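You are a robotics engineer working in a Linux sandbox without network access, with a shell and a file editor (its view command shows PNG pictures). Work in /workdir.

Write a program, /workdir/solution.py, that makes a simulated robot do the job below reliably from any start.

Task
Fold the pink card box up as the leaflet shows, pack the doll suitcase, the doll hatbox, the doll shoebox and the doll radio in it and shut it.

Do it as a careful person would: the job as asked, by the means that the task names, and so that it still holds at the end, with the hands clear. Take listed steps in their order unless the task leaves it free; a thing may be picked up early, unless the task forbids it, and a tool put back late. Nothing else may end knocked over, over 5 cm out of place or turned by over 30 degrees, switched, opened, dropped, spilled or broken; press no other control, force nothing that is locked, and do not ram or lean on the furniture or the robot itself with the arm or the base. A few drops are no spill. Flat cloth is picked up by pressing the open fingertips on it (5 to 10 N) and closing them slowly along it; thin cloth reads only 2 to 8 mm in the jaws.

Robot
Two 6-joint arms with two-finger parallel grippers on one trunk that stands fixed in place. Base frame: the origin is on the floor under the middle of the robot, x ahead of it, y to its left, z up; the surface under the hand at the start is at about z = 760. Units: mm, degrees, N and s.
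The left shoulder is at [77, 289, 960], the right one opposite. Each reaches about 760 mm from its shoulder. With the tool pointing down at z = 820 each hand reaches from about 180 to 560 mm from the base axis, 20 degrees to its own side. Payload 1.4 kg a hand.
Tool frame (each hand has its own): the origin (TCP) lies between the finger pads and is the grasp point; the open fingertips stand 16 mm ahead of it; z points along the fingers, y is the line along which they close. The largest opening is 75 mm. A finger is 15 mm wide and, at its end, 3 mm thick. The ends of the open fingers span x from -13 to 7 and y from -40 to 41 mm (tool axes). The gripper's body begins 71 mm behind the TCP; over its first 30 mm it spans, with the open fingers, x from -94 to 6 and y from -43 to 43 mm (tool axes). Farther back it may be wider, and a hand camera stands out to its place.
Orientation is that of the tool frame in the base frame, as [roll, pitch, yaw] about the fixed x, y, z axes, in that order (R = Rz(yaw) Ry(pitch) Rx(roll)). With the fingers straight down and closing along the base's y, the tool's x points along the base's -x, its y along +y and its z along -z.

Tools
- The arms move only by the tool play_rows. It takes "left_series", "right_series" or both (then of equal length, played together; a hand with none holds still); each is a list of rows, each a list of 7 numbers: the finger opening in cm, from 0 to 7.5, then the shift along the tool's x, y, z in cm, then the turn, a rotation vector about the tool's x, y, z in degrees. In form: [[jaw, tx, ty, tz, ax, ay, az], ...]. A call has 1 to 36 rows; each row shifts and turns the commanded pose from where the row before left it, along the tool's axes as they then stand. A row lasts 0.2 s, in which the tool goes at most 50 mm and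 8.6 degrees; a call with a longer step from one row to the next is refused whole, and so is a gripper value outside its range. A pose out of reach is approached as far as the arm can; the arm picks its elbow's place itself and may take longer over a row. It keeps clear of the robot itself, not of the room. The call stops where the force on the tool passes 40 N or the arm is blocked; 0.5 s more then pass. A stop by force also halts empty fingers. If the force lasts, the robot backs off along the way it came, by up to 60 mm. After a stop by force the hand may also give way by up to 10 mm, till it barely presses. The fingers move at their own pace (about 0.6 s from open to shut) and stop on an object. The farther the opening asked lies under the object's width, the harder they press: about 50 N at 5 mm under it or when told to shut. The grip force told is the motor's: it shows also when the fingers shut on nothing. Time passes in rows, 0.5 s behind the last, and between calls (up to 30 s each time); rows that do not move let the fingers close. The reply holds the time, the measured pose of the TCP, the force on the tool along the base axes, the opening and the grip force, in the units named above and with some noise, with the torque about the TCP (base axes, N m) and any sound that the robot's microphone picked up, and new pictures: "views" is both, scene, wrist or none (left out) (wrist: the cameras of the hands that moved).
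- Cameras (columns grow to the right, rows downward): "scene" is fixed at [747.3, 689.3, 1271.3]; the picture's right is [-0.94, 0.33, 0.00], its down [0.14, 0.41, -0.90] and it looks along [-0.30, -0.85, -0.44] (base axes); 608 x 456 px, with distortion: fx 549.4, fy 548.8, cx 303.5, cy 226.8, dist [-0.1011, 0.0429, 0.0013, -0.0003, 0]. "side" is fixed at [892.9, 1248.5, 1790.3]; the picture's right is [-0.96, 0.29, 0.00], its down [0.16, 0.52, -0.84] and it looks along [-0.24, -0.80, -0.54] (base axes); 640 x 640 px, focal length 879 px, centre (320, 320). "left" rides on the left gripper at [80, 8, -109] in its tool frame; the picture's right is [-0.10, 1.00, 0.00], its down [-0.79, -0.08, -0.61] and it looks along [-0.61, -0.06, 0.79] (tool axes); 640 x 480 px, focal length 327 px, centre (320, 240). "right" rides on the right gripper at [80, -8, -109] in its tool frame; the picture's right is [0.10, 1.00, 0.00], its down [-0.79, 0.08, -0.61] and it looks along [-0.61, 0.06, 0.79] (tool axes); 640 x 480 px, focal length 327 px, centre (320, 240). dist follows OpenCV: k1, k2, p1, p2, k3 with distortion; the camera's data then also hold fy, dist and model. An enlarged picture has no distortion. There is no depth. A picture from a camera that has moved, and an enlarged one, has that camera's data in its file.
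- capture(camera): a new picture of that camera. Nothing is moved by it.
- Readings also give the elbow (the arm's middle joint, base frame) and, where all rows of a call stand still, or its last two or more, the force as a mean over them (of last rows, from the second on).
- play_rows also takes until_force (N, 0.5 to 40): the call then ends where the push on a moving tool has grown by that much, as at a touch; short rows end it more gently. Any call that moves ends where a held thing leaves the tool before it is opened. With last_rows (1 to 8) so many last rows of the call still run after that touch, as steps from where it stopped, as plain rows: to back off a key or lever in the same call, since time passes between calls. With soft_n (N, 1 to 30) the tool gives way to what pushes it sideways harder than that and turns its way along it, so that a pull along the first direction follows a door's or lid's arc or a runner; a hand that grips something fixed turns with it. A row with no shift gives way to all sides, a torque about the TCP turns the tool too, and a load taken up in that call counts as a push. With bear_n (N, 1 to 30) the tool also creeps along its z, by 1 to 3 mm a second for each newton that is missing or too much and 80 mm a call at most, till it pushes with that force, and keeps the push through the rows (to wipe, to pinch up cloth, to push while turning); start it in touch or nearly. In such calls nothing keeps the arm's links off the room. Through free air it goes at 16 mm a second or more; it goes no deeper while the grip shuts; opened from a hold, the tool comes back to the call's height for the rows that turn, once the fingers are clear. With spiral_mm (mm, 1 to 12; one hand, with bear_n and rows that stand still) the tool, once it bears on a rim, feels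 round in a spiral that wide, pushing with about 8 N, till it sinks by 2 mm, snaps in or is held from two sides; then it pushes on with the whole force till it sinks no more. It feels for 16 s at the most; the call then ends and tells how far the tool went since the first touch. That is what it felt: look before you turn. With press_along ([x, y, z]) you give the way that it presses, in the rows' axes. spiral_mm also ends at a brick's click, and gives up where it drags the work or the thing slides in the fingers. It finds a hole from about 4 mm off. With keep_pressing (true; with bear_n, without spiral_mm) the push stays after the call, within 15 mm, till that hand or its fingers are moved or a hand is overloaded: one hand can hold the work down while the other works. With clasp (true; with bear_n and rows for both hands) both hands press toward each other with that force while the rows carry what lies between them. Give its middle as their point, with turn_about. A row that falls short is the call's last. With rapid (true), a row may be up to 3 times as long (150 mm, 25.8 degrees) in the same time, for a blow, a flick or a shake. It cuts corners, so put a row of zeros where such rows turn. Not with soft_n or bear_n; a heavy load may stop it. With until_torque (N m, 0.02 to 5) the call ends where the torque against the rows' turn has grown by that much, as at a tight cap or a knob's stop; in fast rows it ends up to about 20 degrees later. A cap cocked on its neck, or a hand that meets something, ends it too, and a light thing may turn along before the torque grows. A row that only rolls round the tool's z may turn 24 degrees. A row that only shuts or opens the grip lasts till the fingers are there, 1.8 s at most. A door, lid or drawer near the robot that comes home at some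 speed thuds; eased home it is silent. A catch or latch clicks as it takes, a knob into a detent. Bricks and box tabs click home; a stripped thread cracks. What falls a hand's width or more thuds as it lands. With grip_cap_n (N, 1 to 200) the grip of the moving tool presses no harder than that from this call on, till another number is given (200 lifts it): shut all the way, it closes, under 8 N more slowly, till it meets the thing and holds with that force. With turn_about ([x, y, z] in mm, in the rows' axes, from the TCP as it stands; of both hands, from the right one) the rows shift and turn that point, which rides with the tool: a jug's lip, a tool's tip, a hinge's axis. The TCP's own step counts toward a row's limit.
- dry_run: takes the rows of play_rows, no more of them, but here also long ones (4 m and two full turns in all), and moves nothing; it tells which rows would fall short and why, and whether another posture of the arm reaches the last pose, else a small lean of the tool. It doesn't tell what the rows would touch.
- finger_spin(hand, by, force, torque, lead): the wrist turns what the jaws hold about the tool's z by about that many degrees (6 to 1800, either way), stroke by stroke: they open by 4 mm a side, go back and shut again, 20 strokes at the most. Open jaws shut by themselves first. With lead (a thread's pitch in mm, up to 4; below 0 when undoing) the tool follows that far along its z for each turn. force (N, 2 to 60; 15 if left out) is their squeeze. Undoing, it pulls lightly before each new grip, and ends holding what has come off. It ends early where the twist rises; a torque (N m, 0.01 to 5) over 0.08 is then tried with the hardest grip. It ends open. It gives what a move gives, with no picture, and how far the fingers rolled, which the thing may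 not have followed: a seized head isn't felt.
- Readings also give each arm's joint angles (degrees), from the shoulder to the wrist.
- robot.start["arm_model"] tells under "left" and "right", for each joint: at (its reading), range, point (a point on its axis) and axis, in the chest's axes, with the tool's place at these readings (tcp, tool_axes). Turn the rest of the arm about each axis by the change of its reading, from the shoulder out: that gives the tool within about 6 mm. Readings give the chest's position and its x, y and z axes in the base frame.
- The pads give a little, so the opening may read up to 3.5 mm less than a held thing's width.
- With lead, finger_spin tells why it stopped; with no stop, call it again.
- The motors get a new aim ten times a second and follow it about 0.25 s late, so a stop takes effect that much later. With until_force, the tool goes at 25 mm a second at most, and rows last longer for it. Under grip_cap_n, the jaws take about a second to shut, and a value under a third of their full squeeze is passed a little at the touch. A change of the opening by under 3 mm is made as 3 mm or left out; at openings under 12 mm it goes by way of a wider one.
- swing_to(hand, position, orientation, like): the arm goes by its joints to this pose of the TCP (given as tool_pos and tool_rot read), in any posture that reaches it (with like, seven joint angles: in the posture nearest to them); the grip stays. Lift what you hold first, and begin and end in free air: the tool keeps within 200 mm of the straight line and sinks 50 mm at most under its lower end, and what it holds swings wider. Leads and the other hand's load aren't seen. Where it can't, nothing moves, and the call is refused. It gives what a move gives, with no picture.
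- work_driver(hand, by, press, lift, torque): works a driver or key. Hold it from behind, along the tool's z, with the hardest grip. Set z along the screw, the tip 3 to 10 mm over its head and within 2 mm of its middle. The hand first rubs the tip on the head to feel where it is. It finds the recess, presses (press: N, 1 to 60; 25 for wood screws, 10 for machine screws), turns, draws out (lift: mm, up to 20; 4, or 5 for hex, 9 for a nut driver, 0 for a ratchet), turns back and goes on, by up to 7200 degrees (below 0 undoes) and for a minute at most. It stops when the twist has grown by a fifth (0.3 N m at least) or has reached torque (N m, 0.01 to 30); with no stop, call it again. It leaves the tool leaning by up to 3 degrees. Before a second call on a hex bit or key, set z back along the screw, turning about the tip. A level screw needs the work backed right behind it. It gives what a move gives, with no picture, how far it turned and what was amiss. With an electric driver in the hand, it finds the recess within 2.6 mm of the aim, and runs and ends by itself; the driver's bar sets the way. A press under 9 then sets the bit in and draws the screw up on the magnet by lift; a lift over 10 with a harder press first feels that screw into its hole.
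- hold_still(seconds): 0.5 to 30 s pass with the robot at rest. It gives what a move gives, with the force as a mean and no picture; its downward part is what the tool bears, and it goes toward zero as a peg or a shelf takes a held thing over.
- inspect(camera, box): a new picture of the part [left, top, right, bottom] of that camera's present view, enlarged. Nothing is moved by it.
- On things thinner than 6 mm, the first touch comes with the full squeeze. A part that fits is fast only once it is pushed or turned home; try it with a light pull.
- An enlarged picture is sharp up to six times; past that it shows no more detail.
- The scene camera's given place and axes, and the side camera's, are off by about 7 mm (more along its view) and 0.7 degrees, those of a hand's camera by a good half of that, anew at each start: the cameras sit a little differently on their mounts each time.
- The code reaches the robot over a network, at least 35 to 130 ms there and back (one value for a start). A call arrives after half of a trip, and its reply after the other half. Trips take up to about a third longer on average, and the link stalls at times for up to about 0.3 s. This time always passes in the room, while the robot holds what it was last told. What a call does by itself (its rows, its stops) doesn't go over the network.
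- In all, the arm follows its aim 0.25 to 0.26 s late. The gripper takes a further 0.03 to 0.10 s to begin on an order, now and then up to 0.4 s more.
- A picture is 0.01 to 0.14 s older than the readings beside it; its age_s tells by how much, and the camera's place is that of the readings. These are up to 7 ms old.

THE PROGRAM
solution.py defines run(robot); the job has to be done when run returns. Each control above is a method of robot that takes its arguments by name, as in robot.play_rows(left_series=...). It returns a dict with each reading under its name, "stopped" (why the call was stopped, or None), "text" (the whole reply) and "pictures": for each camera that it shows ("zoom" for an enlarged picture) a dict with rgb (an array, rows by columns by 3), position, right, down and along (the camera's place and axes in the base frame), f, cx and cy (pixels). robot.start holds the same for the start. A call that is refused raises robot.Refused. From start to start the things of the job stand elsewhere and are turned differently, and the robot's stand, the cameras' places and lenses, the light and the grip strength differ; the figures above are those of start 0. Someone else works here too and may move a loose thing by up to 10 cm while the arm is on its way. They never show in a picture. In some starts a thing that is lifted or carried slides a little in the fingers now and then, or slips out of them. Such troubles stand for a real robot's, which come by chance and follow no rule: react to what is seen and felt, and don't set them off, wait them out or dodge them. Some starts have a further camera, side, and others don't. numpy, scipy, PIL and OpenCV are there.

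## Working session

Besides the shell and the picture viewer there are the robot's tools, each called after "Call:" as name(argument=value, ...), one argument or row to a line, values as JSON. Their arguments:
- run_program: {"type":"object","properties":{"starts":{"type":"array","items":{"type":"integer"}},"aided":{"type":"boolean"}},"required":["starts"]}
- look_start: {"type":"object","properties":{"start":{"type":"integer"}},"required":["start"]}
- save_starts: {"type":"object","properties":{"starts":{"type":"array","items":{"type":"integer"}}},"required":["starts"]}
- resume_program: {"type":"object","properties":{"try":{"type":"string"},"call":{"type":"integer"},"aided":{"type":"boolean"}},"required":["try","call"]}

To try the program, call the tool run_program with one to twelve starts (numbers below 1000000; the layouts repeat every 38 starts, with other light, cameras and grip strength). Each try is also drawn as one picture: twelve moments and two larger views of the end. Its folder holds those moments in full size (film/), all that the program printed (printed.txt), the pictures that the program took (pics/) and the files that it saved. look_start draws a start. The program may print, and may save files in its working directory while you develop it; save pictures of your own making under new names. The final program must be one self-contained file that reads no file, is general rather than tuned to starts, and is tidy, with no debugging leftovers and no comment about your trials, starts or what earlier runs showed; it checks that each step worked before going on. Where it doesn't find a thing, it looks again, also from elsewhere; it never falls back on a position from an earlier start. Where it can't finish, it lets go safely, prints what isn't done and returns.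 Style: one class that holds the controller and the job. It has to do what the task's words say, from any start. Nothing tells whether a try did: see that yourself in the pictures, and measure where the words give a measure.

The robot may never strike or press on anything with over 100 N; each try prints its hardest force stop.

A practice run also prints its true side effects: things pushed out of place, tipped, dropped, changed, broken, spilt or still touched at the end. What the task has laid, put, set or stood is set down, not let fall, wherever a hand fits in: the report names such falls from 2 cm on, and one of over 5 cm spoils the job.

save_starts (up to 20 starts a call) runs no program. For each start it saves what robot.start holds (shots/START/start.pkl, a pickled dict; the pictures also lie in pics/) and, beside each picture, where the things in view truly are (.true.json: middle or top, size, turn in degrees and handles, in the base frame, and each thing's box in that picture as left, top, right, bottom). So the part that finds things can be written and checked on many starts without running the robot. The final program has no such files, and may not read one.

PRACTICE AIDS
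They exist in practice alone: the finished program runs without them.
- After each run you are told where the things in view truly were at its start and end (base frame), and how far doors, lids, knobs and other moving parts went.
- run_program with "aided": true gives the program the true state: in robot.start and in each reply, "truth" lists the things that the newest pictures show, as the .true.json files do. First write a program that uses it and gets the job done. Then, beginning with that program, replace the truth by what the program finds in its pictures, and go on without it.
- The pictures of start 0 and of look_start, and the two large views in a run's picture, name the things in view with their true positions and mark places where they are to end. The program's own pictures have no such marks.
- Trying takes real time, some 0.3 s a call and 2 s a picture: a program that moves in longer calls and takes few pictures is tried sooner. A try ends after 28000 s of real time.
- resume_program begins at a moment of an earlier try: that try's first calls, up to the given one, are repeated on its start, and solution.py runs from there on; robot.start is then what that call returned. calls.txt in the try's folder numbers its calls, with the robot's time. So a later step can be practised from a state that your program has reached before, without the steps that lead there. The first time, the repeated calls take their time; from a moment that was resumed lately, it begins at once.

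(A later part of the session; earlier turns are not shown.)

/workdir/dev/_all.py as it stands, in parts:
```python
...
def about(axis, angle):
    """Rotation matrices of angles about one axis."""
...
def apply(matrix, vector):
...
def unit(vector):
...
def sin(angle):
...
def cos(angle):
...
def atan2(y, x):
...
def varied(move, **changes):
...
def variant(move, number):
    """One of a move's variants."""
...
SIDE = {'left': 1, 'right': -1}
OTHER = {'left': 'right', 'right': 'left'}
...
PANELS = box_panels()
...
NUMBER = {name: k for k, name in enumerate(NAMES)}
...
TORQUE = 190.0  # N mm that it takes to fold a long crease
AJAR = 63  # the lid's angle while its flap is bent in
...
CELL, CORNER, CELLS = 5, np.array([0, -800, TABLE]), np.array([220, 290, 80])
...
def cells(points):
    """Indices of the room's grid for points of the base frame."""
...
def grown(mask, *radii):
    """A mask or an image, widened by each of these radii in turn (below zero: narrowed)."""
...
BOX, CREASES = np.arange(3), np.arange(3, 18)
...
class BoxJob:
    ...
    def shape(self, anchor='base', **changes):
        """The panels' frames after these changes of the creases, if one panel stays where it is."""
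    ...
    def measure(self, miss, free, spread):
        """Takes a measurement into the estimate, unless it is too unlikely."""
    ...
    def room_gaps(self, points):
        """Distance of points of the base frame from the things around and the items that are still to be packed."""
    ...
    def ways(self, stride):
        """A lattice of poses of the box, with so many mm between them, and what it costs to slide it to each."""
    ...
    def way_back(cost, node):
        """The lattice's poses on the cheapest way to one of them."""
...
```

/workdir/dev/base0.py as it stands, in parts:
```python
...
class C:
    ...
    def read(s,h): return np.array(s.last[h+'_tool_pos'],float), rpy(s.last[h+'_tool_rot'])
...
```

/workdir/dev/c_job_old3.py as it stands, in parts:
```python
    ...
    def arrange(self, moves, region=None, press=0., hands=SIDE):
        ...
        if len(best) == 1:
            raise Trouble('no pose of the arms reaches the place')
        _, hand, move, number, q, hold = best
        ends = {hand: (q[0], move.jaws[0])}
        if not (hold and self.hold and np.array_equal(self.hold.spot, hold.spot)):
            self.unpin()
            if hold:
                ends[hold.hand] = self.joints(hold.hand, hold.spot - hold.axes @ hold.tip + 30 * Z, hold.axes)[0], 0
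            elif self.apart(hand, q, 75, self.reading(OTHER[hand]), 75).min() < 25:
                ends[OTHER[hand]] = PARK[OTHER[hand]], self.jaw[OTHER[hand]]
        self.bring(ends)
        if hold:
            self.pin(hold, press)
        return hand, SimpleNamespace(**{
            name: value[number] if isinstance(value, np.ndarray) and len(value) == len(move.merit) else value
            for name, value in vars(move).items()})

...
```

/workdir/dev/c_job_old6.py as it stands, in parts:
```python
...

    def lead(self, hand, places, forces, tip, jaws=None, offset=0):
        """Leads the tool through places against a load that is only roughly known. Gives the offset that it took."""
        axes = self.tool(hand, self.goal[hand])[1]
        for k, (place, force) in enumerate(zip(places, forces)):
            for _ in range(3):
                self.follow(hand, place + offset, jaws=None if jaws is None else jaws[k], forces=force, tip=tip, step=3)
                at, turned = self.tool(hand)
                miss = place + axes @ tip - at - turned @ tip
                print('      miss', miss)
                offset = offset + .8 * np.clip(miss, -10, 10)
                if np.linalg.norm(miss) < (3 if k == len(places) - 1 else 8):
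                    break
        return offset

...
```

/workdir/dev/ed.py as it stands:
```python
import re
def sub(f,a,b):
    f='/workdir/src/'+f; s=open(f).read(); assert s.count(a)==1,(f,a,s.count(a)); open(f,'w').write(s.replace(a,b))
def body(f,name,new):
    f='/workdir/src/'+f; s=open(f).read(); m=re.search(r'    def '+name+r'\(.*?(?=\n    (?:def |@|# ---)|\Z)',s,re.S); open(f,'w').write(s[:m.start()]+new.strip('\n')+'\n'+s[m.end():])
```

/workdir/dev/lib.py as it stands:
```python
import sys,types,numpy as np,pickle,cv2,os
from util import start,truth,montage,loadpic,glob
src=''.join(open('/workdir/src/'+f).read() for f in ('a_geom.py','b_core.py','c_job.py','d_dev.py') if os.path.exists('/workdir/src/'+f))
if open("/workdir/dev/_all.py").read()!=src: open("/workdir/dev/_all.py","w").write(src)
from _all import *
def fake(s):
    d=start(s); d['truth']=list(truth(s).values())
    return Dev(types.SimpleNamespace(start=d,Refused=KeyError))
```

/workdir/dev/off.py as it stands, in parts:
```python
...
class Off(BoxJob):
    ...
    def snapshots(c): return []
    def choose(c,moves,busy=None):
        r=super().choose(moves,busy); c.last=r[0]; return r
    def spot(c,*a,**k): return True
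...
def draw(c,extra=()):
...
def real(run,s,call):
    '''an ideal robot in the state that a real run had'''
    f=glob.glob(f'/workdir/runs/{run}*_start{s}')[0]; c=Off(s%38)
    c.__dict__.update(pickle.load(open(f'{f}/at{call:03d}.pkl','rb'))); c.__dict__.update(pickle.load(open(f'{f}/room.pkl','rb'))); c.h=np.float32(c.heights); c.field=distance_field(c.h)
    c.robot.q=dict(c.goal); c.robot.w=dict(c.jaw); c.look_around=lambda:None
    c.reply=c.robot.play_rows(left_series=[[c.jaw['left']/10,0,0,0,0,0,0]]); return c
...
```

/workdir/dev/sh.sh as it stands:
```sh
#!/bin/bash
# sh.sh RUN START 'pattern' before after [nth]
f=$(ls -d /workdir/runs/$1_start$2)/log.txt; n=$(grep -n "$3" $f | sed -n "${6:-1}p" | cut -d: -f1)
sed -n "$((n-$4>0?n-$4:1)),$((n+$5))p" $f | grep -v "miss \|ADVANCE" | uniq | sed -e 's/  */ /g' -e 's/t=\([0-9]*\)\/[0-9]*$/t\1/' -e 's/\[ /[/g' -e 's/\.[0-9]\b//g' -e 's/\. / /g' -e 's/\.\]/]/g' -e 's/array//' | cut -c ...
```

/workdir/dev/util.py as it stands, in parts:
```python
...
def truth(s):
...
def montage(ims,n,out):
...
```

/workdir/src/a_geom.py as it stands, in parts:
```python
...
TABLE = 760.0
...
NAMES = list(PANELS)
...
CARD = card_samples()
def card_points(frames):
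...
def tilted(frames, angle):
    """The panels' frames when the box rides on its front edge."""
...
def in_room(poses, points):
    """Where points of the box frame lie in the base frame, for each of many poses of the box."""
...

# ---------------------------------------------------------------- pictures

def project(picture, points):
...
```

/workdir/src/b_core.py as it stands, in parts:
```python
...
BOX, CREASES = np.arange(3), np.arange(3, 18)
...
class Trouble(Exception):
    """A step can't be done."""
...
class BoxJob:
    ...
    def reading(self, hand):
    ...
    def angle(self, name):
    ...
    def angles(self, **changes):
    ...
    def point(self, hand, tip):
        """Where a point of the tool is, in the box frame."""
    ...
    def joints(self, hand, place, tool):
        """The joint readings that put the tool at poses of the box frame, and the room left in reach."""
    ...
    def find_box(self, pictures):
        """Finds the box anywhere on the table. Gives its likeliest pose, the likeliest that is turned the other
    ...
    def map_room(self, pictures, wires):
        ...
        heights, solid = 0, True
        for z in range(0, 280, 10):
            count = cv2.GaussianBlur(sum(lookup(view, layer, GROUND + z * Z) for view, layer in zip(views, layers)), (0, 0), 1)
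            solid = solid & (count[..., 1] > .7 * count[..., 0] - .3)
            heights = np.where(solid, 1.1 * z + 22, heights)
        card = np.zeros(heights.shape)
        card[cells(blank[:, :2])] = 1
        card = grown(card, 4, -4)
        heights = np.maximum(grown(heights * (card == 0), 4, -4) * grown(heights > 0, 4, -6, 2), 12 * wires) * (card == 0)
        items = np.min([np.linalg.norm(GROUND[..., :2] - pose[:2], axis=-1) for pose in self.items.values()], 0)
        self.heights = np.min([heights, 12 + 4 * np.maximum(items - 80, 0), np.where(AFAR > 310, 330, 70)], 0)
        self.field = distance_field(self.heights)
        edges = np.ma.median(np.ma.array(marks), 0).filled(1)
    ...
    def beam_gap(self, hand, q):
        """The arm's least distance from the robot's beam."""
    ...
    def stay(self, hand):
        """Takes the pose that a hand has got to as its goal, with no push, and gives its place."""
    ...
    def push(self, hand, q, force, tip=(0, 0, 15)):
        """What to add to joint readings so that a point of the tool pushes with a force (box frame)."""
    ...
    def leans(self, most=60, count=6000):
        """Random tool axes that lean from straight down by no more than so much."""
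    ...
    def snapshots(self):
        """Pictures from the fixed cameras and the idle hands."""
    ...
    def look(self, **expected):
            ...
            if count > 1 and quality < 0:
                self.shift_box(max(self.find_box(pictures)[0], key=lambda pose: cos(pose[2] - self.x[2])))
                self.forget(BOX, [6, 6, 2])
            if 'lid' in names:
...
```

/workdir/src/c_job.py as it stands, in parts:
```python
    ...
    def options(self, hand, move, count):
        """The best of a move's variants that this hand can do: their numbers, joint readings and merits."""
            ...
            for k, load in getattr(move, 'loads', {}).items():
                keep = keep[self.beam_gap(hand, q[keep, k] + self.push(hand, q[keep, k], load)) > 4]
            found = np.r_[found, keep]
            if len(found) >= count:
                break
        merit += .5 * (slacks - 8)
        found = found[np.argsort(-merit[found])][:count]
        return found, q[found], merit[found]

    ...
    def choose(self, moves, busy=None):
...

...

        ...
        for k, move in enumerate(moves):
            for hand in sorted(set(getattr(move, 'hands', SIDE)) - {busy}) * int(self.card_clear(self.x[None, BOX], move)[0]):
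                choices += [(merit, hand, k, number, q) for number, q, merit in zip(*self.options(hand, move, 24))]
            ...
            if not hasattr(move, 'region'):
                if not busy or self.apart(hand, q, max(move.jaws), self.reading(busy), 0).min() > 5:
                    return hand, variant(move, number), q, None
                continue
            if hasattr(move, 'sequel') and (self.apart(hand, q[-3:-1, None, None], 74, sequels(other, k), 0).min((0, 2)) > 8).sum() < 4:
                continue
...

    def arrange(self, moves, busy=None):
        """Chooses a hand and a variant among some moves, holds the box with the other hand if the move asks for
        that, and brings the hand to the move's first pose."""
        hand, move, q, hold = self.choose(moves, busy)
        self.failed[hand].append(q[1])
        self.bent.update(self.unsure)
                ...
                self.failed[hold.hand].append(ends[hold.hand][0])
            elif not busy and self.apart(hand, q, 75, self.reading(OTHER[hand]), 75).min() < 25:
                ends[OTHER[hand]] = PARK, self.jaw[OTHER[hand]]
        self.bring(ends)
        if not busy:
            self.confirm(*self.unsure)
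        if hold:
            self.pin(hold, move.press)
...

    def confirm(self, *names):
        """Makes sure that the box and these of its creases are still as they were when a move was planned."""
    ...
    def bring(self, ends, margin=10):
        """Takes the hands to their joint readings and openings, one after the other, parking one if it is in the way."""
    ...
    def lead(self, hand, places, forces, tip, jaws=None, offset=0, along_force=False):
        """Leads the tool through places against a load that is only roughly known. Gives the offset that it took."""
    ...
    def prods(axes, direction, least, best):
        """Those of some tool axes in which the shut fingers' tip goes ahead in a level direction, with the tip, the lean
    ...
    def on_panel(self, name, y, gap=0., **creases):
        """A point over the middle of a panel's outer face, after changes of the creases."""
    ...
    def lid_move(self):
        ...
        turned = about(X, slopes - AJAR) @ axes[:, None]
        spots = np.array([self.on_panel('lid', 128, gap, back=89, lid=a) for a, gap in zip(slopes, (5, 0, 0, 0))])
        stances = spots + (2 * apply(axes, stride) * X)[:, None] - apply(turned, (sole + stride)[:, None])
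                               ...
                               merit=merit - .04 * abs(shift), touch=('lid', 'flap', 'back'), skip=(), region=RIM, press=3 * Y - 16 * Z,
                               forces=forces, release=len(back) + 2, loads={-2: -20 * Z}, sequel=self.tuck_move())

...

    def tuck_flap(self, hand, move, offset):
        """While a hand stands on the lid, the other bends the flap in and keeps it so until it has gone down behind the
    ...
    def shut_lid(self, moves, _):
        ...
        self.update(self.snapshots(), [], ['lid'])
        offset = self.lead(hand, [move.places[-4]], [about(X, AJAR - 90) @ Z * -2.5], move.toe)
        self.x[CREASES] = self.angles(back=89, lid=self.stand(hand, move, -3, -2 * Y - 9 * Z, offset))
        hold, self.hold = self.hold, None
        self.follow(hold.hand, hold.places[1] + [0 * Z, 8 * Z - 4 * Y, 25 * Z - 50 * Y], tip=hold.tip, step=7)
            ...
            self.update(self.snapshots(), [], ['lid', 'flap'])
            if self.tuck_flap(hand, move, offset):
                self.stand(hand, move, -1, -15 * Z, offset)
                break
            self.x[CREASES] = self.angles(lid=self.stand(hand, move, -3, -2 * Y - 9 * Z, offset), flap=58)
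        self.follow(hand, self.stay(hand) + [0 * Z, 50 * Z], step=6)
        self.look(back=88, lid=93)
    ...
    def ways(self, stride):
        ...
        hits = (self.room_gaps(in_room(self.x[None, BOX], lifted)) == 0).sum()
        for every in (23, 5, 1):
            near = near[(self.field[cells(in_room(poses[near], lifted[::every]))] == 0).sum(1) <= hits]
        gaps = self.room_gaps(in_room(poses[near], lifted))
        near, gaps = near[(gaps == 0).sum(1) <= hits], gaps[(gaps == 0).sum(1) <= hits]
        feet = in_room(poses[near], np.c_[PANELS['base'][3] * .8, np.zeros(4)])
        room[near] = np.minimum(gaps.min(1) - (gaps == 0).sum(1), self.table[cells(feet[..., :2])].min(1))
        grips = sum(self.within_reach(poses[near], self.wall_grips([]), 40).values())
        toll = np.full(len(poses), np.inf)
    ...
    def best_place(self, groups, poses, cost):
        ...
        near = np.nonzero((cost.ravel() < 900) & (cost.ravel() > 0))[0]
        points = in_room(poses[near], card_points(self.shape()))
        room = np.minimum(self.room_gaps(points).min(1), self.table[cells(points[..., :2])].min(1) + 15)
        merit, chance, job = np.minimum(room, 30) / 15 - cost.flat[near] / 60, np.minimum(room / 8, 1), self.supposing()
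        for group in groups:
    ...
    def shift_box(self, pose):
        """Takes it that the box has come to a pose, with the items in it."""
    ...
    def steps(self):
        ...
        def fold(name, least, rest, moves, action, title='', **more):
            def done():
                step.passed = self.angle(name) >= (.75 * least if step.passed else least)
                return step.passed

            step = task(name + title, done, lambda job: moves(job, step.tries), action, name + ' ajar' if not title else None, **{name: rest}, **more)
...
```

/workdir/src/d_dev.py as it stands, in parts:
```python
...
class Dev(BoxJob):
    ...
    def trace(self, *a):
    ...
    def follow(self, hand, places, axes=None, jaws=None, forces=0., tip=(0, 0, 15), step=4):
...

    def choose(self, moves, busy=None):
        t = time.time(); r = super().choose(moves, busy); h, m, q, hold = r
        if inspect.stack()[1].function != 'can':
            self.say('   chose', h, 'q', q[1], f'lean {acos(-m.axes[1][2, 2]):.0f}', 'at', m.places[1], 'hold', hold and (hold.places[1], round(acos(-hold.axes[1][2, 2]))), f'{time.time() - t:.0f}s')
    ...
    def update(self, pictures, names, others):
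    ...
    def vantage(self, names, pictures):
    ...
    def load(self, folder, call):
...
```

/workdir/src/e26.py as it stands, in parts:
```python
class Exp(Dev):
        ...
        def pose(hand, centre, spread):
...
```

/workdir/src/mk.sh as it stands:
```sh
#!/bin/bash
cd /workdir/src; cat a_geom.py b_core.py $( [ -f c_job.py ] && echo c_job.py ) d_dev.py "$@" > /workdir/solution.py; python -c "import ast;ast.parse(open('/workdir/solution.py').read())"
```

```bash
cd /workdir/dev; cat > t80.py <<'E'
from off import *
import glob
ats=sorted(int(f[-7:-4].lstrip('t')) if f[-8]=='t' else int(f[-8:-4]) for f in glob.glob('/workdir/runs/079_start25/at*.pkl'))
c=real('079',25,ats[0])
print({k:(np.round(v['centre']),v.get('size')) for k,v in truth(25).items() if 'tie' in k}, {k:np.round(v['centre']) for k,v in c.tr.items() if 'tie' in k})
for a in ats:
    d=pickle.load(open(f'/workdir/runs/079_start25/at{a:03d}.pkl','rb'))
    t=[(np.round(v['centre']),round(v['yaw'])) for k,v in d['tr'].items() if 'tie' in k]; print(a,t,d['x'][:3].round(),end=' | ')
im=draw(c,[np.array([561.8,-178.8,434.4]),np.array([343.1,-6.4,575.1])])
f=cv2.imread('/workdir/runs/079_start25/film/'+sorted(os.listdir('/workdir/runs/079_start25/film'))[0]); g=cv2.imread('/workdir/runs/079_start25/film/'+sorted(os.listdir('/workdir/runs/079_start25/film'))[-1])
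montage([im,cv2.resize(f[...,::-1],im.shape[1::-1]),cv2.resize(g[...,::-1],im.shape[1::-1])],2,'/workdir/m1.png')
E
python t80.py
```

```text
{} {'twist tie': array([616., -32., 764.])}
167 [(array([616., -32., 764.]), -135)] [ 401. -120.  236.] | 198 [(array([616., -32., 764.]), -135)] [ 401. -120.  235.] | 227 [(array([616., -32., 764.]), -135)] [ 401. -120.  236.] | 257 [(array([616., -32., 764.]), -135)] [ 404. -117.  237.] | 292 [(array([616., -32., 764.]), -135)] [ 404. -117.  237.] | 324 [(array([616., -32., 764.]), -135)] [ 404. -118.  237.] | 349 [(array([616., -32., 764.]), -135)] [ 404. -117.  237.] | 376 [(array([616., -32., 764.]), -135)] [ 404. -117.  237.] | 402 [(array([616., -32., 764.]), -135)] [ 404. -117.  237.] | 432 [(array([616., -32., 764.]), -135)] [ 403. -118.  236.] | 449 [(array([616., -32., 764.]), -135)] [ 400. -121.  234.] | 463 [(array([616., -32., 764.]), -135)] [ 400. -120.  234.] | 495 [(array([616., -32., 764.]), -135)] [ 401. -121.  235.] | 556 [(array([616., -32., 764.]), -135)] [ 401. -121.  234.] | 600 [(array([616., -32., 764.]), -135)] [ 564. -179.  434.] | 630 [(array([616., -32., 764.]), -135)] [ 566. -178.  435.] | 657 [(array([616., -32., 764.]), -135)] [ 566. -178.  435.] | 687 [(array([616., -32., 764.]), -135)] [ 566. -177.  435.] | 721 [(array([ 682., -110.,  764.]), -150)] [ 567. -180.  435.] | 754 [(array([ 682., -110.,  764.]), -150)] [ 567. -179.  435.] | 778 [(array([ 682., -110.,  764.]), -150)] [340.  -3. 575.] | 811 [(array([ 684., -111.,  764.]), -152)] [340.  -3. 575.] | 840 [(array([ 684., -111.,  764.]), -152)] [340.  -2. 574.] | 858 [(array([ 684., -111.,  764.]), -152)] [339.  -2. 573.] | 897 [(array([ 684., -111.,  764.]), -152)] [339.  -2. 573.] | 928 [(array([ 684., -111.,  764.]), -152)] [339.  -2. 573.]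 | 965 [(array([ 684., -111.,  764.]), -152)] [339.  -2. 573.] | 1000 [(array([ 684., -111.,  764.]), -152)] [339.  -2. 573.] | 
```

View /workdir/m1.png

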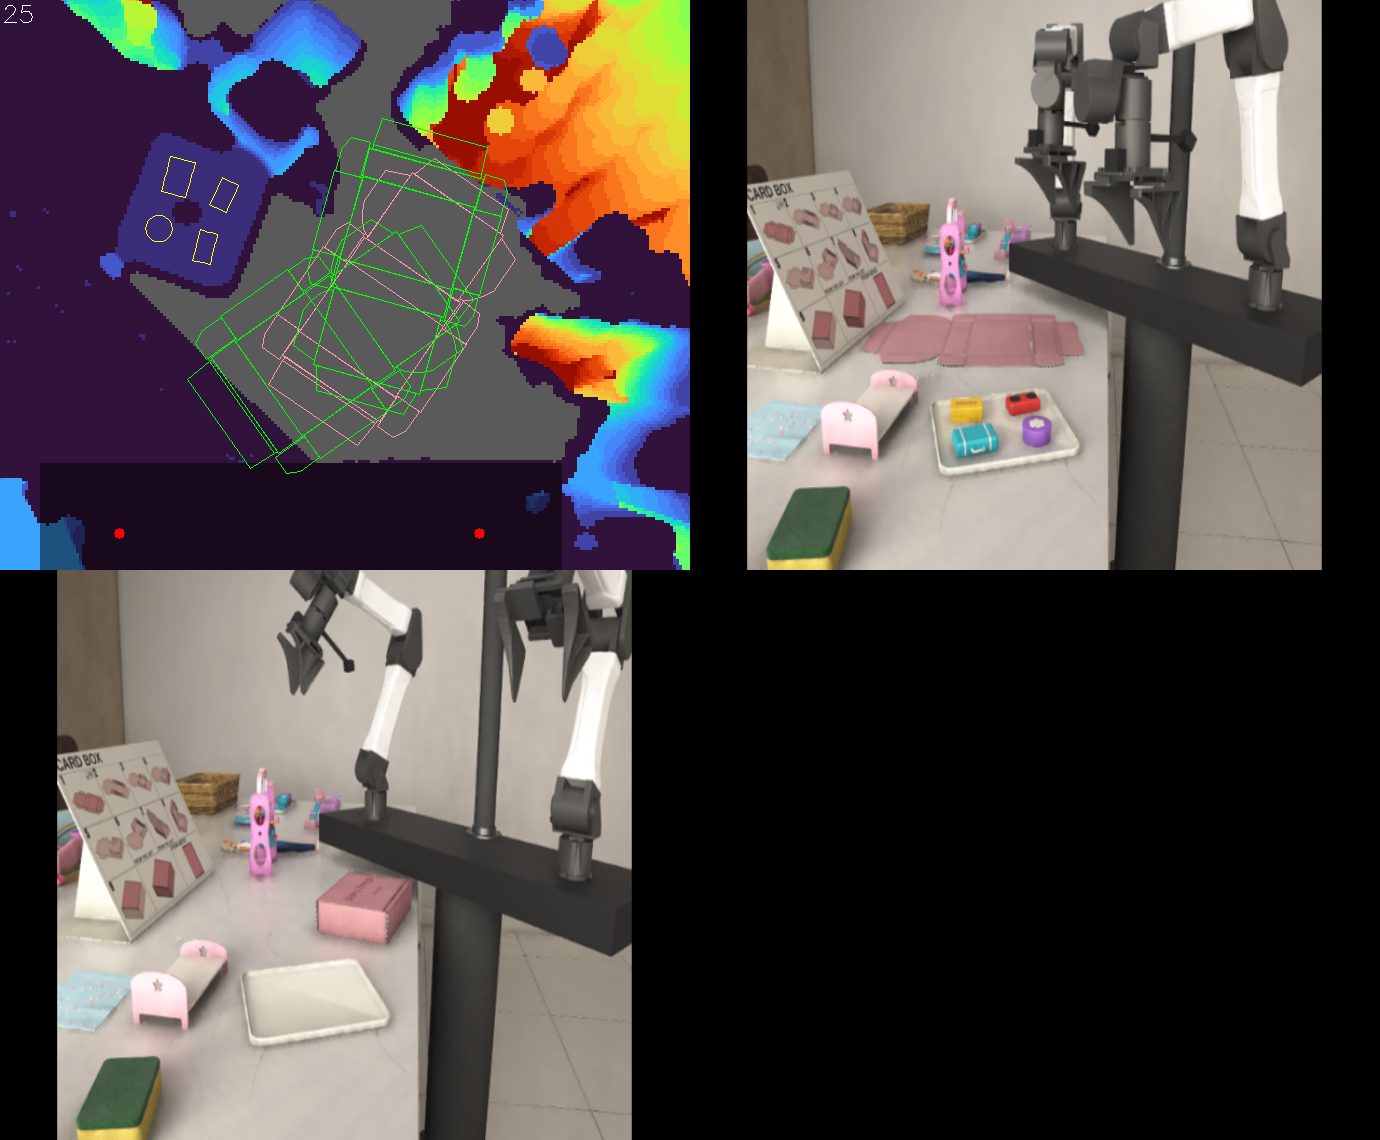

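```bash
cd /workdir/dev; cat > t81.py <<'E'
from off import *
ims=[]
for f in sorted(glob.glob('/workdir/runs/079_start*')+glob.glob('/workdir/runs/078_start*')):
    if not os.path.exists(f+'/room.pkl'): continue
    a=sorted(glob.glob(f+'/at???.pkl'))[0]; d=pickle.load(open(a,'rb')); r=pickle.load(open(f+'/room.pkl','rb'))
    t=[v for k,v in d['tr'].items() if 'tie' in k]
    if not t: print(f,'no tie'); continue
    t=t[0]; print(f[-11:],np.round(t['centre']),t.get('size'),round(t['yaw']))
    h=np.float32(r['heights']); im=cv2.applyColorMap(np.uint8(np.clip(h/60,0,1)*255),cv2.COLORMAP_TURBO)[...,::-1].copy(); im[r['table']>0]=90
    im=cv2.resize(im,None,fx=6,fy=6,interpolation=cv2.INTER_NEAREST); px=lambda p:np.int32(((p[...,:2]-CORNER[:2])/CELL*6+3)[...,::-1])
    box=np.array([[-1,-1],[1,-1],[1,1],[-1,1]])*np.array(t['size'][:2])/2@about(Z,t['yaw'])[:2,:2].T+t['centre'][:2]
    cv2.polylines(im,[px(box)],True,(255,255,255),1); c=px(np.array(t['centre'])); im=cv2.copyMakeBorder(im,150,150,150,150,0)[c[1]:c[1]+300,c[0]:c[0]+300].copy(); cv2.putText(im,f[-2:],(2,22),0,.8,(255,255,255)); ims.append(im)
montage(ims,4,'/workdir/m1.png')
E
python t81.py
```

```text
078_start12 [651. -67. 764.] [48.0, 38.0, 8.0] -135
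078_start17 [ 510. -138.  764.] [48.0, 38.0, 8.0] -135
/workdir/runs/078_start22 no tie
078_start23 [ 545. -103.  764.] [48.0, 38.0, 8.0] -135
078_start28 [ 580. -138.  764.] [48.0, 38.0, 8.0] -135
/078_start3 [608. -37. 764.] [48.0, 38.0, 8.0] -90
/078_start7 [ 510. -138.  764.] [48.0, 38.0, 8.0] -135
/078_start9 [580. -67. 764.] [48.0, 38.0, 8.0] -135
/079_start0 [ 616. -173.  764.] [48.0, 38.0, 8.0] -135
079_start12 [651. -67. 764.] [48.0, 38.0, 8.0] -135
079_start17 [ 510. -138.  764.] [48.0, 38.0, 8.0] -135
079_start22 [ 686. -103.  764.] [48.0, 38.0, 8.0] -135
079_start25 [616. -32. 764.] [48.0, 38.0, 8.0] -135
079_start28 [ 580. -138.  764.] [48.0, 38.0, 8.0] -135
/079_start3 [608. -37. 764.] [48.0, 38.0, 8.0] -90
079_start35 [ 580. -209.  764.] [48.0, 38.0, 8.0] -135
/079_start4 [651. -67. 764.] [48.0, 38.0, 8.0] -135
/workdir/runs/079_start9 no tie
```

View /workdir/m1.png

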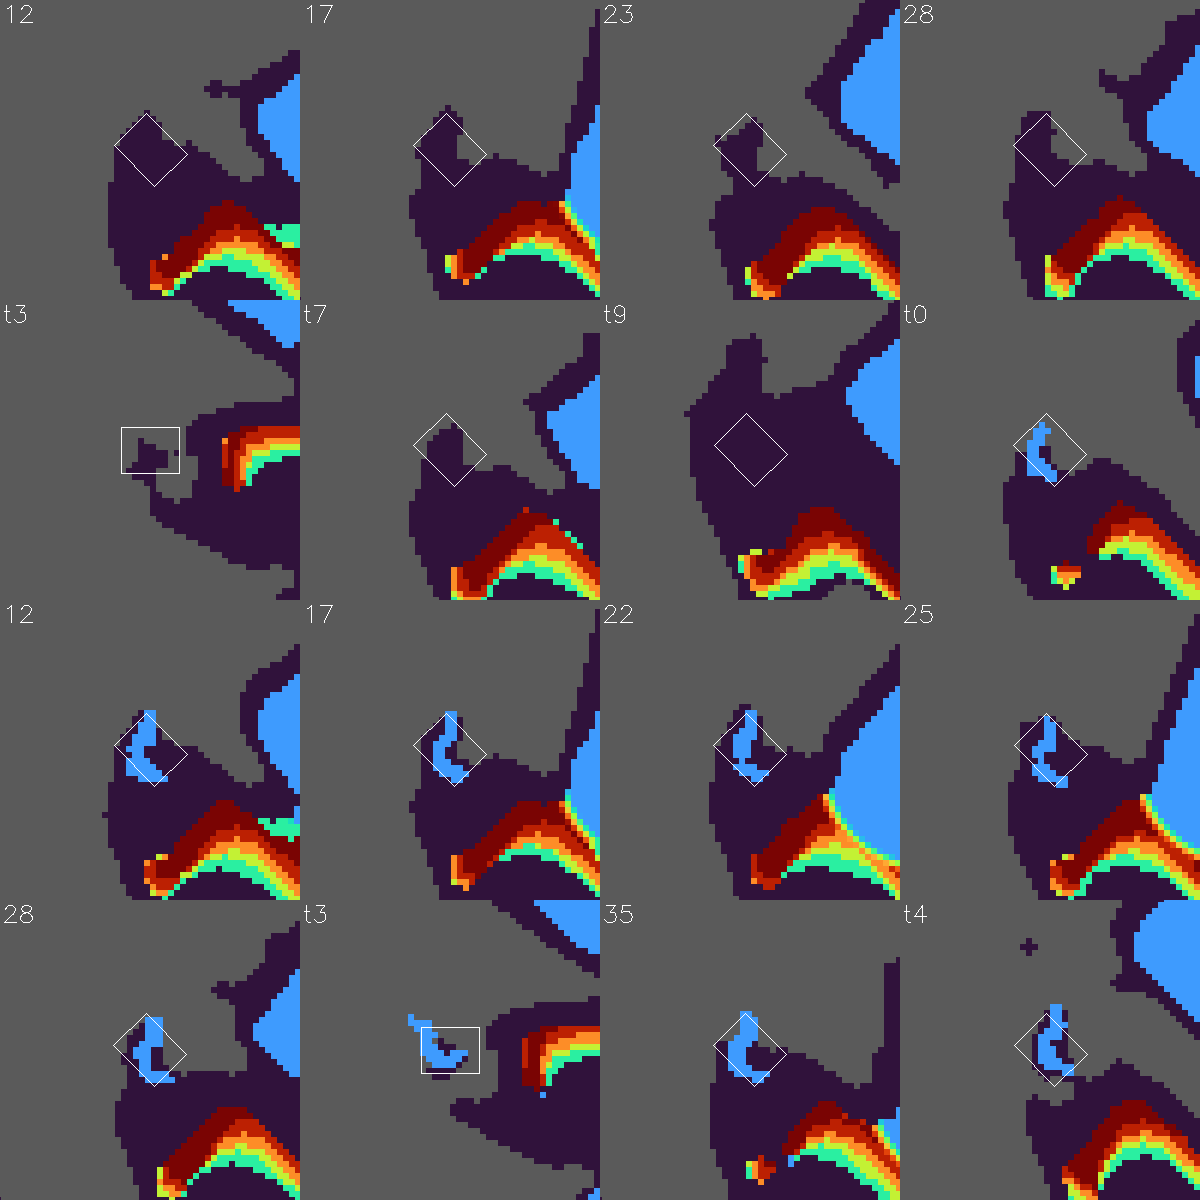

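```bash
cd /workdir/dev; python - <<'E'
from ed import *
sub('a_geom.py','''# ---------------------------------------------------------------- pictures
''','''def at_poses(measure, poses, points):
    """A measure of some points of the box frame, for each of very many poses of the box."""
    return np.concatenate([measure(in_room(part, points)) for part in np.array_split(poses, len(poses) // 1000 + 1)])


# ---------------------------------------------------------------- pictures
''')
E
cat > t82.py <<'E'
from off import *
c=real('079',25,556); poses,cost=c.ways(18.)
goal=np.array([561.8,-178.8,434.4]); d=poses-goal; d[:,2]=(d[:,2]+180)%360-180; node=np.abs(d).sum(1).argmin(); print(poses[node],cost.flat[node])
way=poses[c.way_back(cost,node)]; lifted=card_points(tilted(c.shape(),7))
print('hits',(c.room_gaps(in_room(c.x[None,BOX],lifted))==0).sum())
tie=np.array([616,-32.])
for p in way:
    P=in_room(p[None],lifted)[0]; g=c.room_gaps(P); low=P[:,2]<TABLE+9; dd=np.linalg.norm(P[low,:2]-tie,axis=1)
    print(p,round(float(g.min())),(g==0).sum(),NAMES[int(CARD[g.argmin(),0])],P[g.argmin()].round(),'tie',round(dd.min()))
E
python t82.py; W=200 ./sh.sh 079 25 "slide from" 0 14
```

```text
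[ 561.8 -178.8  434.4] 26.35836163600478
hits 0
[395.9 -88.1 584.4] 28 0 flap [ 653. -243.  806.] tie 165
[392.8 -75.8 574.4] 28 0 wingR [ 412. -338.  799.] tie 156
[391.6 -48.4 564.4] 45 0 wingR [ 365. -310.  799.] tie 149
[391.8 -24.  554.4] 32 0 flap [ 391. -324.  806.] tie 144
[392.8 -20.8 544.4] 40 0 flap [ 380. -313.  806.] tie 133
[394.1 -21.  534.4] 44 0 flap [ 400. -314.  806.] tie 126
[413.  -24.6 524.4] 36 0 flap [ 402. -323.  806.] tie 101
[431.1 -31.3 514.4] 30 0 flap [ 373. -326.  806.] tie 69
[447.7 -41.2 504.4] 21 0 base [568. -39. 762.] tie 48
[462.3 -53.7 494.4] 22 0 flap [ 202. -203.  806.] tie 53
[492.5 -86.6 484.4] 30 0 wingL [ 380. -324.  799.] tie 61
[ 502.  -103.4  474.4] 27 0 flap [ 206. -155.  806.] tie 62
[ 508.4 -121.6  464.4] 27 0 base [563. -44. 762.] tie 55
[ 529.6 -158.6  454.4] 20 0 base [594. -57. 762.] tie 32
[ 547.4 -177.9  444.4] 36 0 front [ 616. -283.  809.] tie 55
[ 561.8 -178.8  434.4] 37 0 front [ 611. -294.  809.] tie 60
 slide from [401 -120 234] to [561 -178 434] in 16
 chose left q [61 65 46 44 96 23] lean 25 at [95 3 35 ] hold None 1s
 look 33 n4 q53 off [1 -1 0] 
570 l take tip [94 10 25] err [-1 0 4] F [-2 -5 -0] w 36 t855
575 l slide tip [-86 -74 26] err [-3 0 5 ] F [-1 3 2] w 2 back=1 sideR=92 box [463 -66 134] t867
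578 l let_go tip [96 -11 61] err [1 -1 -0] F [-1 0 -1] w 36 back=-0 t870
 look 34 n4 q43 off [0 1 0] 
 chose right q [17 46 82 29 78 -25] lean 25 at [-95 10 35 ] hold None 1s
 look 35 n4 q40 off [0 0 0] 
590 r take tip [-96 5 21] err [-0 1 0] F [2 2 1] w 36 t884
593 r slide tip [-190 95 24] err [-1 -4 2] F [-2 -1 1] w 2 sideL=90 rearR=74 box [558 -178 74] t891
596 r let_go tip [-96 25 59] err [-1 1 -2] F [1 -0 -1] w 36 t894
 look 36 n4 q47 off [2 -0 -0] rearR:94/74 
 STEP wingL ajar
```

```bash
cd /workdir/dev; python - <<'E'
from ed import *
J='c_job.py'; B='b_core.py'
# memory
sub(J,'''        for every in (23, 5, 1):
            near = near[(self.field[cells(in_room(poses[near], lifted[::every]))] == 0).sum(1) <= hits]
        gaps = self.room_gaps(in_room(poses[near], lifted))
        near, gaps = near[(gaps == 0).sum(1) <= hits], gaps[(gaps == 0).sum(1) <= hits]
        feet = in_room(poses[near], np.c_[PANELS['base'][3] * .8, np.zeros(4)])
        room[near] = np.minimum(gaps.min(1) - (gaps == 0).sum(1), self.table[cells(feet[..., :2])].min(1))
''','''        for every in (23, 5, 1):
            near = near[at_poses(lambda places: (self.field[cells(places)] == 0).sum(1), poses[near], lifted[::every]) <= hits]
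        room[near] = at_poses(lambda places: (gaps := self.room_gaps(places)).min(1) - (gaps == 0).sum(1), poses[near], lifted)
        near = near[room[near] >= -hits]
        feet = in_room(poses[near], np.c_[PANELS['base'][3] * .8, np.zeros(4)])
        room[near] = np.minimum(room[near], self.table[cells(feet[..., :2])].min(1))
''')
sub(J,'''        points = in_room(poses[near], card_points(self.shape()))
        room = np.minimum(self.room_gaps(points).min(1), self.table[cells(points[..., :2])].min(1) + 15)
''','''        room = at_poses(lambda places: np.minimum(self.room_gaps(places), self.table[cells(places[..., :2])] + 15).min(1),
                        poses[near], card_points(self.shape()))
''')
sub(B,"12 * wires) * (card == 0)","12 * grown(wires, 4)) * (card == 0)")
# fallback yaw
sub(B,'''                self.shift_box(max(self.find_box(pictures)[0], key=lambda pose: cos(pose[2] - self.x[2])))
''','''                self.shift_box(max(self.find_box(pictures)[0], key=lambda pose: (count == 2) * cos(pose[2] - self.x[2])))
''')
# beside
sub(J,'''                keep = keep[self.beam_gap(hand, q[keep, k] + self.push(hand, q[keep, k], load)) > 4]
''','''                keep = keep[self.beam_gap(hand, q[keep, k] + self.push(hand, q[keep, k], load)) > 4]
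            if hasattr(move, 'beside'):
                apart = self.apart(hand, q[keep, -3:, None], 0, move.beside, 74).min((1, 2))
                merit[keep] += .3 * np.minimum(apart - 20, 0)
                keep = keep[apart > -15]
''')
sub(J,'''    def choose(self, moves, busy=None):
        """The best hand and variant among some moves, its joint readings, and the other hand's hold if one is needed.
        A busy hand stays where it is."""''','''    def choose(self, moves):
        """The best hand and variant among some moves, its joint readings, and the other hand's hold if one is needed."""''')
sub(J,"for hand in sorted(set(getattr(move, 'hands', SIDE)) - {busy}) * int(","for hand in [*getattr(move, 'hands', SIDE)] * int(")
sub(J,'''                if not busy or self.apart(hand, q, max(move.jaws), self.reading(busy), 0).min() > 5:
                    return hand, variant(move, number), q, None
                continue
''','''                return hand, variant(move, number), q, None
''')
sub(J,'''    def arrange(self, moves, busy=None):''','''    def arrange(self, moves):''')
sub(J,'''        hand, move, q, hold = self.choose(moves, busy)
''','''        hand, move, q, hold = self.choose(moves)
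''')
sub(J,"elif not busy and self.apart(","elif self.apart(")
sub(J,'''        if not busy:
            self.confirm(*self.unsure)
''','''        self.confirm(*self.unsure)
''')
sub('d_dev.py','''    def choose(self, moves, busy=None):
        t = time.time(); r = super().choose(moves, busy); h, m, q, hold = r''','''    def choose(self, moves):
        t = time.time(); r = super().choose(moves); h, m, q, hold = r''')
s=open('off.py').read().replace('def choose(c,moves,busy=None):','def choose(c,moves):').replace('super().choose(moves,busy)','super().choose(moves)'); open('off.py','w').write(s)
# lid
sub(J,"self.on_panel('lid', 128, gap, back=89, lid=a)","self.on_panel('lid', 131, gap, back=89, lid=a)")
sub(J,"sequel=self.tuck_move())","sequel=self.tuck_move(AJAR))")
body(J,'tuck_move','''
    def tuck_move(self, lid):
        """A move in which the upright fingers' face carries the flap's edge over the front wall."""
        axes, tips, lean, merit = (part[:2500] for part in self.prods(self.leans(58, 20000), Y, 2, 9))
        rest = min(self.angle('flap'), 75)
        flaps = np.r_[rest, rest, np.linspace(rest, 113, 5)]
        shapes = [self.shape(back=89, lid=lid, flap=a) for a in flaps]
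        edges = np.array([self.on_panel('flap', 293.5, back=89, lid=lid, flap=a) for a in flaps])
        edges[:2] += [-30 * Y + 15 * Z, -14 * Y]
        depths, shift = np.minimum(edges[:, 2] - 58, 21), self.random.uniform(-40, 40, len(axes))
        places = edges + (np.outer(shift, X) - apply(axes, tips))[:, None] + depths[:, None] * (np.outer(np.tan(np.radians(lean)), Y) - Z)[:, None]
        turns, bending = np.array([turns[NUMBER['flap']] for turns, _ in shapes]), TORQUE / 40 * np.sqrt((flaps - rest) / (113 - rest))
        forces = bending[:, None] * turns[:, :, 2] - (2 + bending * np.interp(flaps, [55, 75, 90, 113], [1, .6, .2, -.2]))[:, None] * turns[:, :, 1]
        return SimpleNamespace(places=places, axes=axes[:, None], tip=tips, jaws=0 * flaps, shapes=shapes, lean=lean,
                               forces=forces * np.interp(flaps, [80, 113], [1, .7])[:, None], touch=('top', 'inner', 'lid'), skip=('flap',),
                               merit=merit - .03 * abs(shift) - .5 * np.maximum(lean - 16, 0))
''')
body(J,'stand','''
    def stand(self, hand, move, key, force):
        """Takes the hand that stands on the lid to one of its poses, and gives the lid's angle that the hand shows."""
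        self.follow(hand, move.places[key], move.axes[key], forces=force, tip=.7 * move.heel + .3 * move.toe, step=5)
        _, y, z = self.point(hand, move.toe) - self.point(hand, move.heel)
        self.trace('stand', round(atan2(-y, z)), self.point(hand, move.heel), self.point(hand, move.toe))
        return atan2(-y, z)

    def step_on(self, hand, move):
        """Sets the rear finger down on the lid, close to its crease and yet safely on it. Gives the move as it had to be shifted."""
        _, along, normal = about(X, AJAR - 90).T
        spot = move.places[-3] + move.axes[-3] @ move.heel
        for _ in range(4):
            self.follow(hand, move.places[-3] - 2 * normal, move.axes[-3], forces=-2.5 * normal, tip=move.toe)
            self.x[CREASES] = self.angles(back=89, lid=self.stand(hand, move, -3, -2 * Y - 9 * Z))
            miss = (spot - self.point(hand, move.heel)) @ along
            if abs(miss) < 4:
                return move
            self.follow(hand, move.places[-4] + 5 * normal, move.axes[-4], forces=-2 * normal, tip=move.toe)
            move = varied(move, places=move.places + .9 * miss * along)
            self.follow(hand, move.places[-4] + 3 * normal, forces=-2 * normal, tip=move.toe)
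        raise Trouble('the hand finds no footing on the lid')
''')
body(J,'tuck_flap','''
    def tuck_flap(self, hand, move):
        """While a hand stands on the lid, the other bends the flap in and keeps it so until it has gone down behind the
        front wall. Tells whether it has."""
        press, stances = -4.5 * Y - 20 * Z, self.joints(hand, move.places[-3:-1], move.axes[-3:-1])[0]
        lid = np.clip(self.stand(hand, move, -3, -2 * Y - 9 * Z) - 1, 58, 67)
        beside = np.r_[stances, stances + self.push(hand, stances, press, move.heel)]
        other, tuck, q, _ = self.choose([varied(self.tuck_move(lid), hands=[OTHER[hand]], beside=beside)])
        self.failed[other].append(q[1])
        self.bring({other: (q[0], 0)})
        self.update(self.snapshots(), [], [])
        lag = self.lead(other, tuck.places[1:2], [0 * Z], tuck.tip) * [0, 0, 1]
        for k in range(2, len(tuck.places) - 1):
            self.follow(other, tuck.places[k] + lag, forces=tuck.forces[k], tip=tuck.tip)
            if k == 3:
                self.stand(hand, move, -3, press + 6 * Z)
        lag = self.lead(other, tuck.places[-1:], tuck.forces[-1:], tuck.tip, offset=lag)
        self.follow(other, tuck.places[-1] + lag, forces=tuck.forces[-1] + 2 * Z, tip=tuck.tip)
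        self.x[CREASES] = self.angles(lid=lid, flap=113)
        self.update(self.snapshots(), [], ['lid'])
        if lid_up := self.angle('lid') < 74:
            with suppress(Stopped):
                self.stand(hand, move, -2, press)
        place = self.stay(other)
        lift = max(66 - self.point(other, tuck.tip)[2], 5) * (Z - sin(tuck.lean) * Y) - 4 * Y
        self.lead(other, [place + lift], [2 * Z], tuck.tip)
        self.follow(other, [self.stay(other) - 20 * Y + 5 * Z, place + 40 * Z - 55 * Y], tip=tuck.tip, step=7)
        if not lid_up:
            return False
        self.x[CREASES] = self.angles(lid=self.stand(hand, move, -2, -1 * Y - 12 * Z), flap=92)
        pictures = self.snapshots()
        if self.update(pictures, ['flap'], [])[1]:
            self.update(pictures + self.vantage(['flap'], pictures), ['flap'], [])
        return self.angle('flap') > 71
''')
sub(J,'''        offset = self.lead(hand, [move.places[-4]], [about(X, AJAR - 90) @ Z * -2.5], move.toe)
        self.x[CREASES] = self.angles(back=89, lid=self.stand(hand, move, -3, -2 * Y - 9 * Z, offset))
''','''        move = self.step_on(hand, move)
''')
sub(J,'''            if self.tuck_flap(hand, move, offset):
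                self.stand(hand, move, -1, -15 * Z, offset)
                break
            self.x[CREASES] = self.angles(lid=self.stand(hand, move, -3, -2 * Y - 9 * Z, offset), flap=58)
''','''            if self.tuck_flap(hand, move):
                self.stand(hand, move, -1, -15 * Z)
                break
            move = self.step_on(hand, move)
            self.x[CREASES] = self.angles(flap=55)
''')
E
grep -n "along_force\|def lead" ../src/c_job.py; python mem.py 079 9 1191 2>&1 | tail -8
```

```text
258:    def lead(self, hand, places, forces, tip, jaws=None, offset=0, along_force=False):
265:                if along_force:
630
the box has no place where the arms reach it
{'room_gaps': 42, 'within_reach': 29, 'ways': 29} {'room_gaps': 1, 'within_reach': 0, 'ways': 4} 173.056
```

```bash
cd /workdir/dev; python - <<'E'
from ed import *
J='c_job.py'; B='b_core.py'
body(J,'tuck_flap','''
    def tuck_flap(self, hand, move):
        """While a hand stands on the lid, the other bends the flap in and keeps it so until it has gone down behind the
        front wall. Tells whether it has."""
        other, press, stances = OTHER[hand], -4.5 * Y - 20 * Z, self.joints(hand, move.places[-3:-1], move.axes[-3:-1])[0]
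        tuck = varied(self.tuck_move(np.clip(self.stand(hand, move, -3, -2 * Y - 9 * Z) - 1, 58, 67)),
                      beside=np.r_[stances, stances + self.push(hand, stances, press, move.heel)])
        numbers, q, _ = self.options(other, tuck, 24)
        if not len(numbers):
            raise Trouble("the other hand doesn't reach the flap")
        tuck = variant(tuck, numbers[0])
        self.failed[other].append(q[0, 1])
        self.bring({other: (q[0, 0], 0)})
        self.update(self.snapshots(), [], [])
        lag = self.lead(other, tuck.places[1:2], [0 * Z], tuck.tip) * [0, 0, 1]
        for k in range(2, len(tuck.places) - 1):
            self.follow(other, tuck.places[k] + lag, forces=tuck.forces[k], tip=tuck.tip)
            if k == 3:
                self.stand(hand, move, -3, press + 6 * Z)
        lag = self.lead(other, tuck.places[-1:], tuck.forces[-1:], tuck.tip, offset=lag)
        self.follow(other, tuck.places[-1] + lag, forces=tuck.forces[-1] + 2 * Z, tip=tuck.tip)
        with suppress(Stopped):
            self.stand(hand, move, -2, press)
        place = self.stay(other)
        lift = max(66 - self.point(other, tuck.tip)[2], 5) * (Z - sin(tuck.lean) * Y) - 4 * Y
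        self.lead(other, [place + lift], [2 * Z], tuck.tip)
        self.follow(other, [self.stay(other) - 20 * Y + 5 * Z, place + 40 * Z - 55 * Y], tip=tuck.tip, step=7)
        self.x[CREASES] = self.angles(lid=self.stand(hand, move, -2, -1 * Y - 12 * Z), flap=92)
        pictures = self.snapshots()
        if self.update(pictures, ['flap'], [])[1]:
            self.update(pictures + self.vantage(['flap'], pictures), ['flap'], [])
        return self.angle('flap') > 71
''')
sub(J,"jaws=None, offset=0, along_force=False):","jaws=None, offset=0):")
sub(J,'''                if along_force:
                    miss = unit(force) * (miss @ unit(force))
''','')
sub(J,'''                step.passed = self.angle(name) >= (.75 * least if step.passed else least)
                return step.passed
''','''                step.passed = self.angle(name) >= (.75 * least if step.passed else least)
                return step.passed or any(map(self.packed, self.items))
''')
E
grep -n "def vantage" -A3 ../src/b_core.py | head; grep -n "tuck_move(" ../src/c_job.py
```

```text
813:    def vantage(self, names, pictures):
814-        """A picture from a new place, where a free hand sees best how some creases stand."""
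815-        panels = CARRIED[:, [NUMBER[name] for name in names]].any(1)
816-        rows, best = EDGES[panels[EDGES[:, 0].astype(int)]], (0,)
515:                               forces=forces, release=len(back) + 2, loads={-2: -20 * Z}, sequel=self.tuck_move(AJAR))
517:    def tuck_move(self, lid):
559:        tuck = varied(self.tuck_move(np.clip(self.stand(hand, move, -3, -2 * Y - 9 * Z) - 1, 58, 67)),
```

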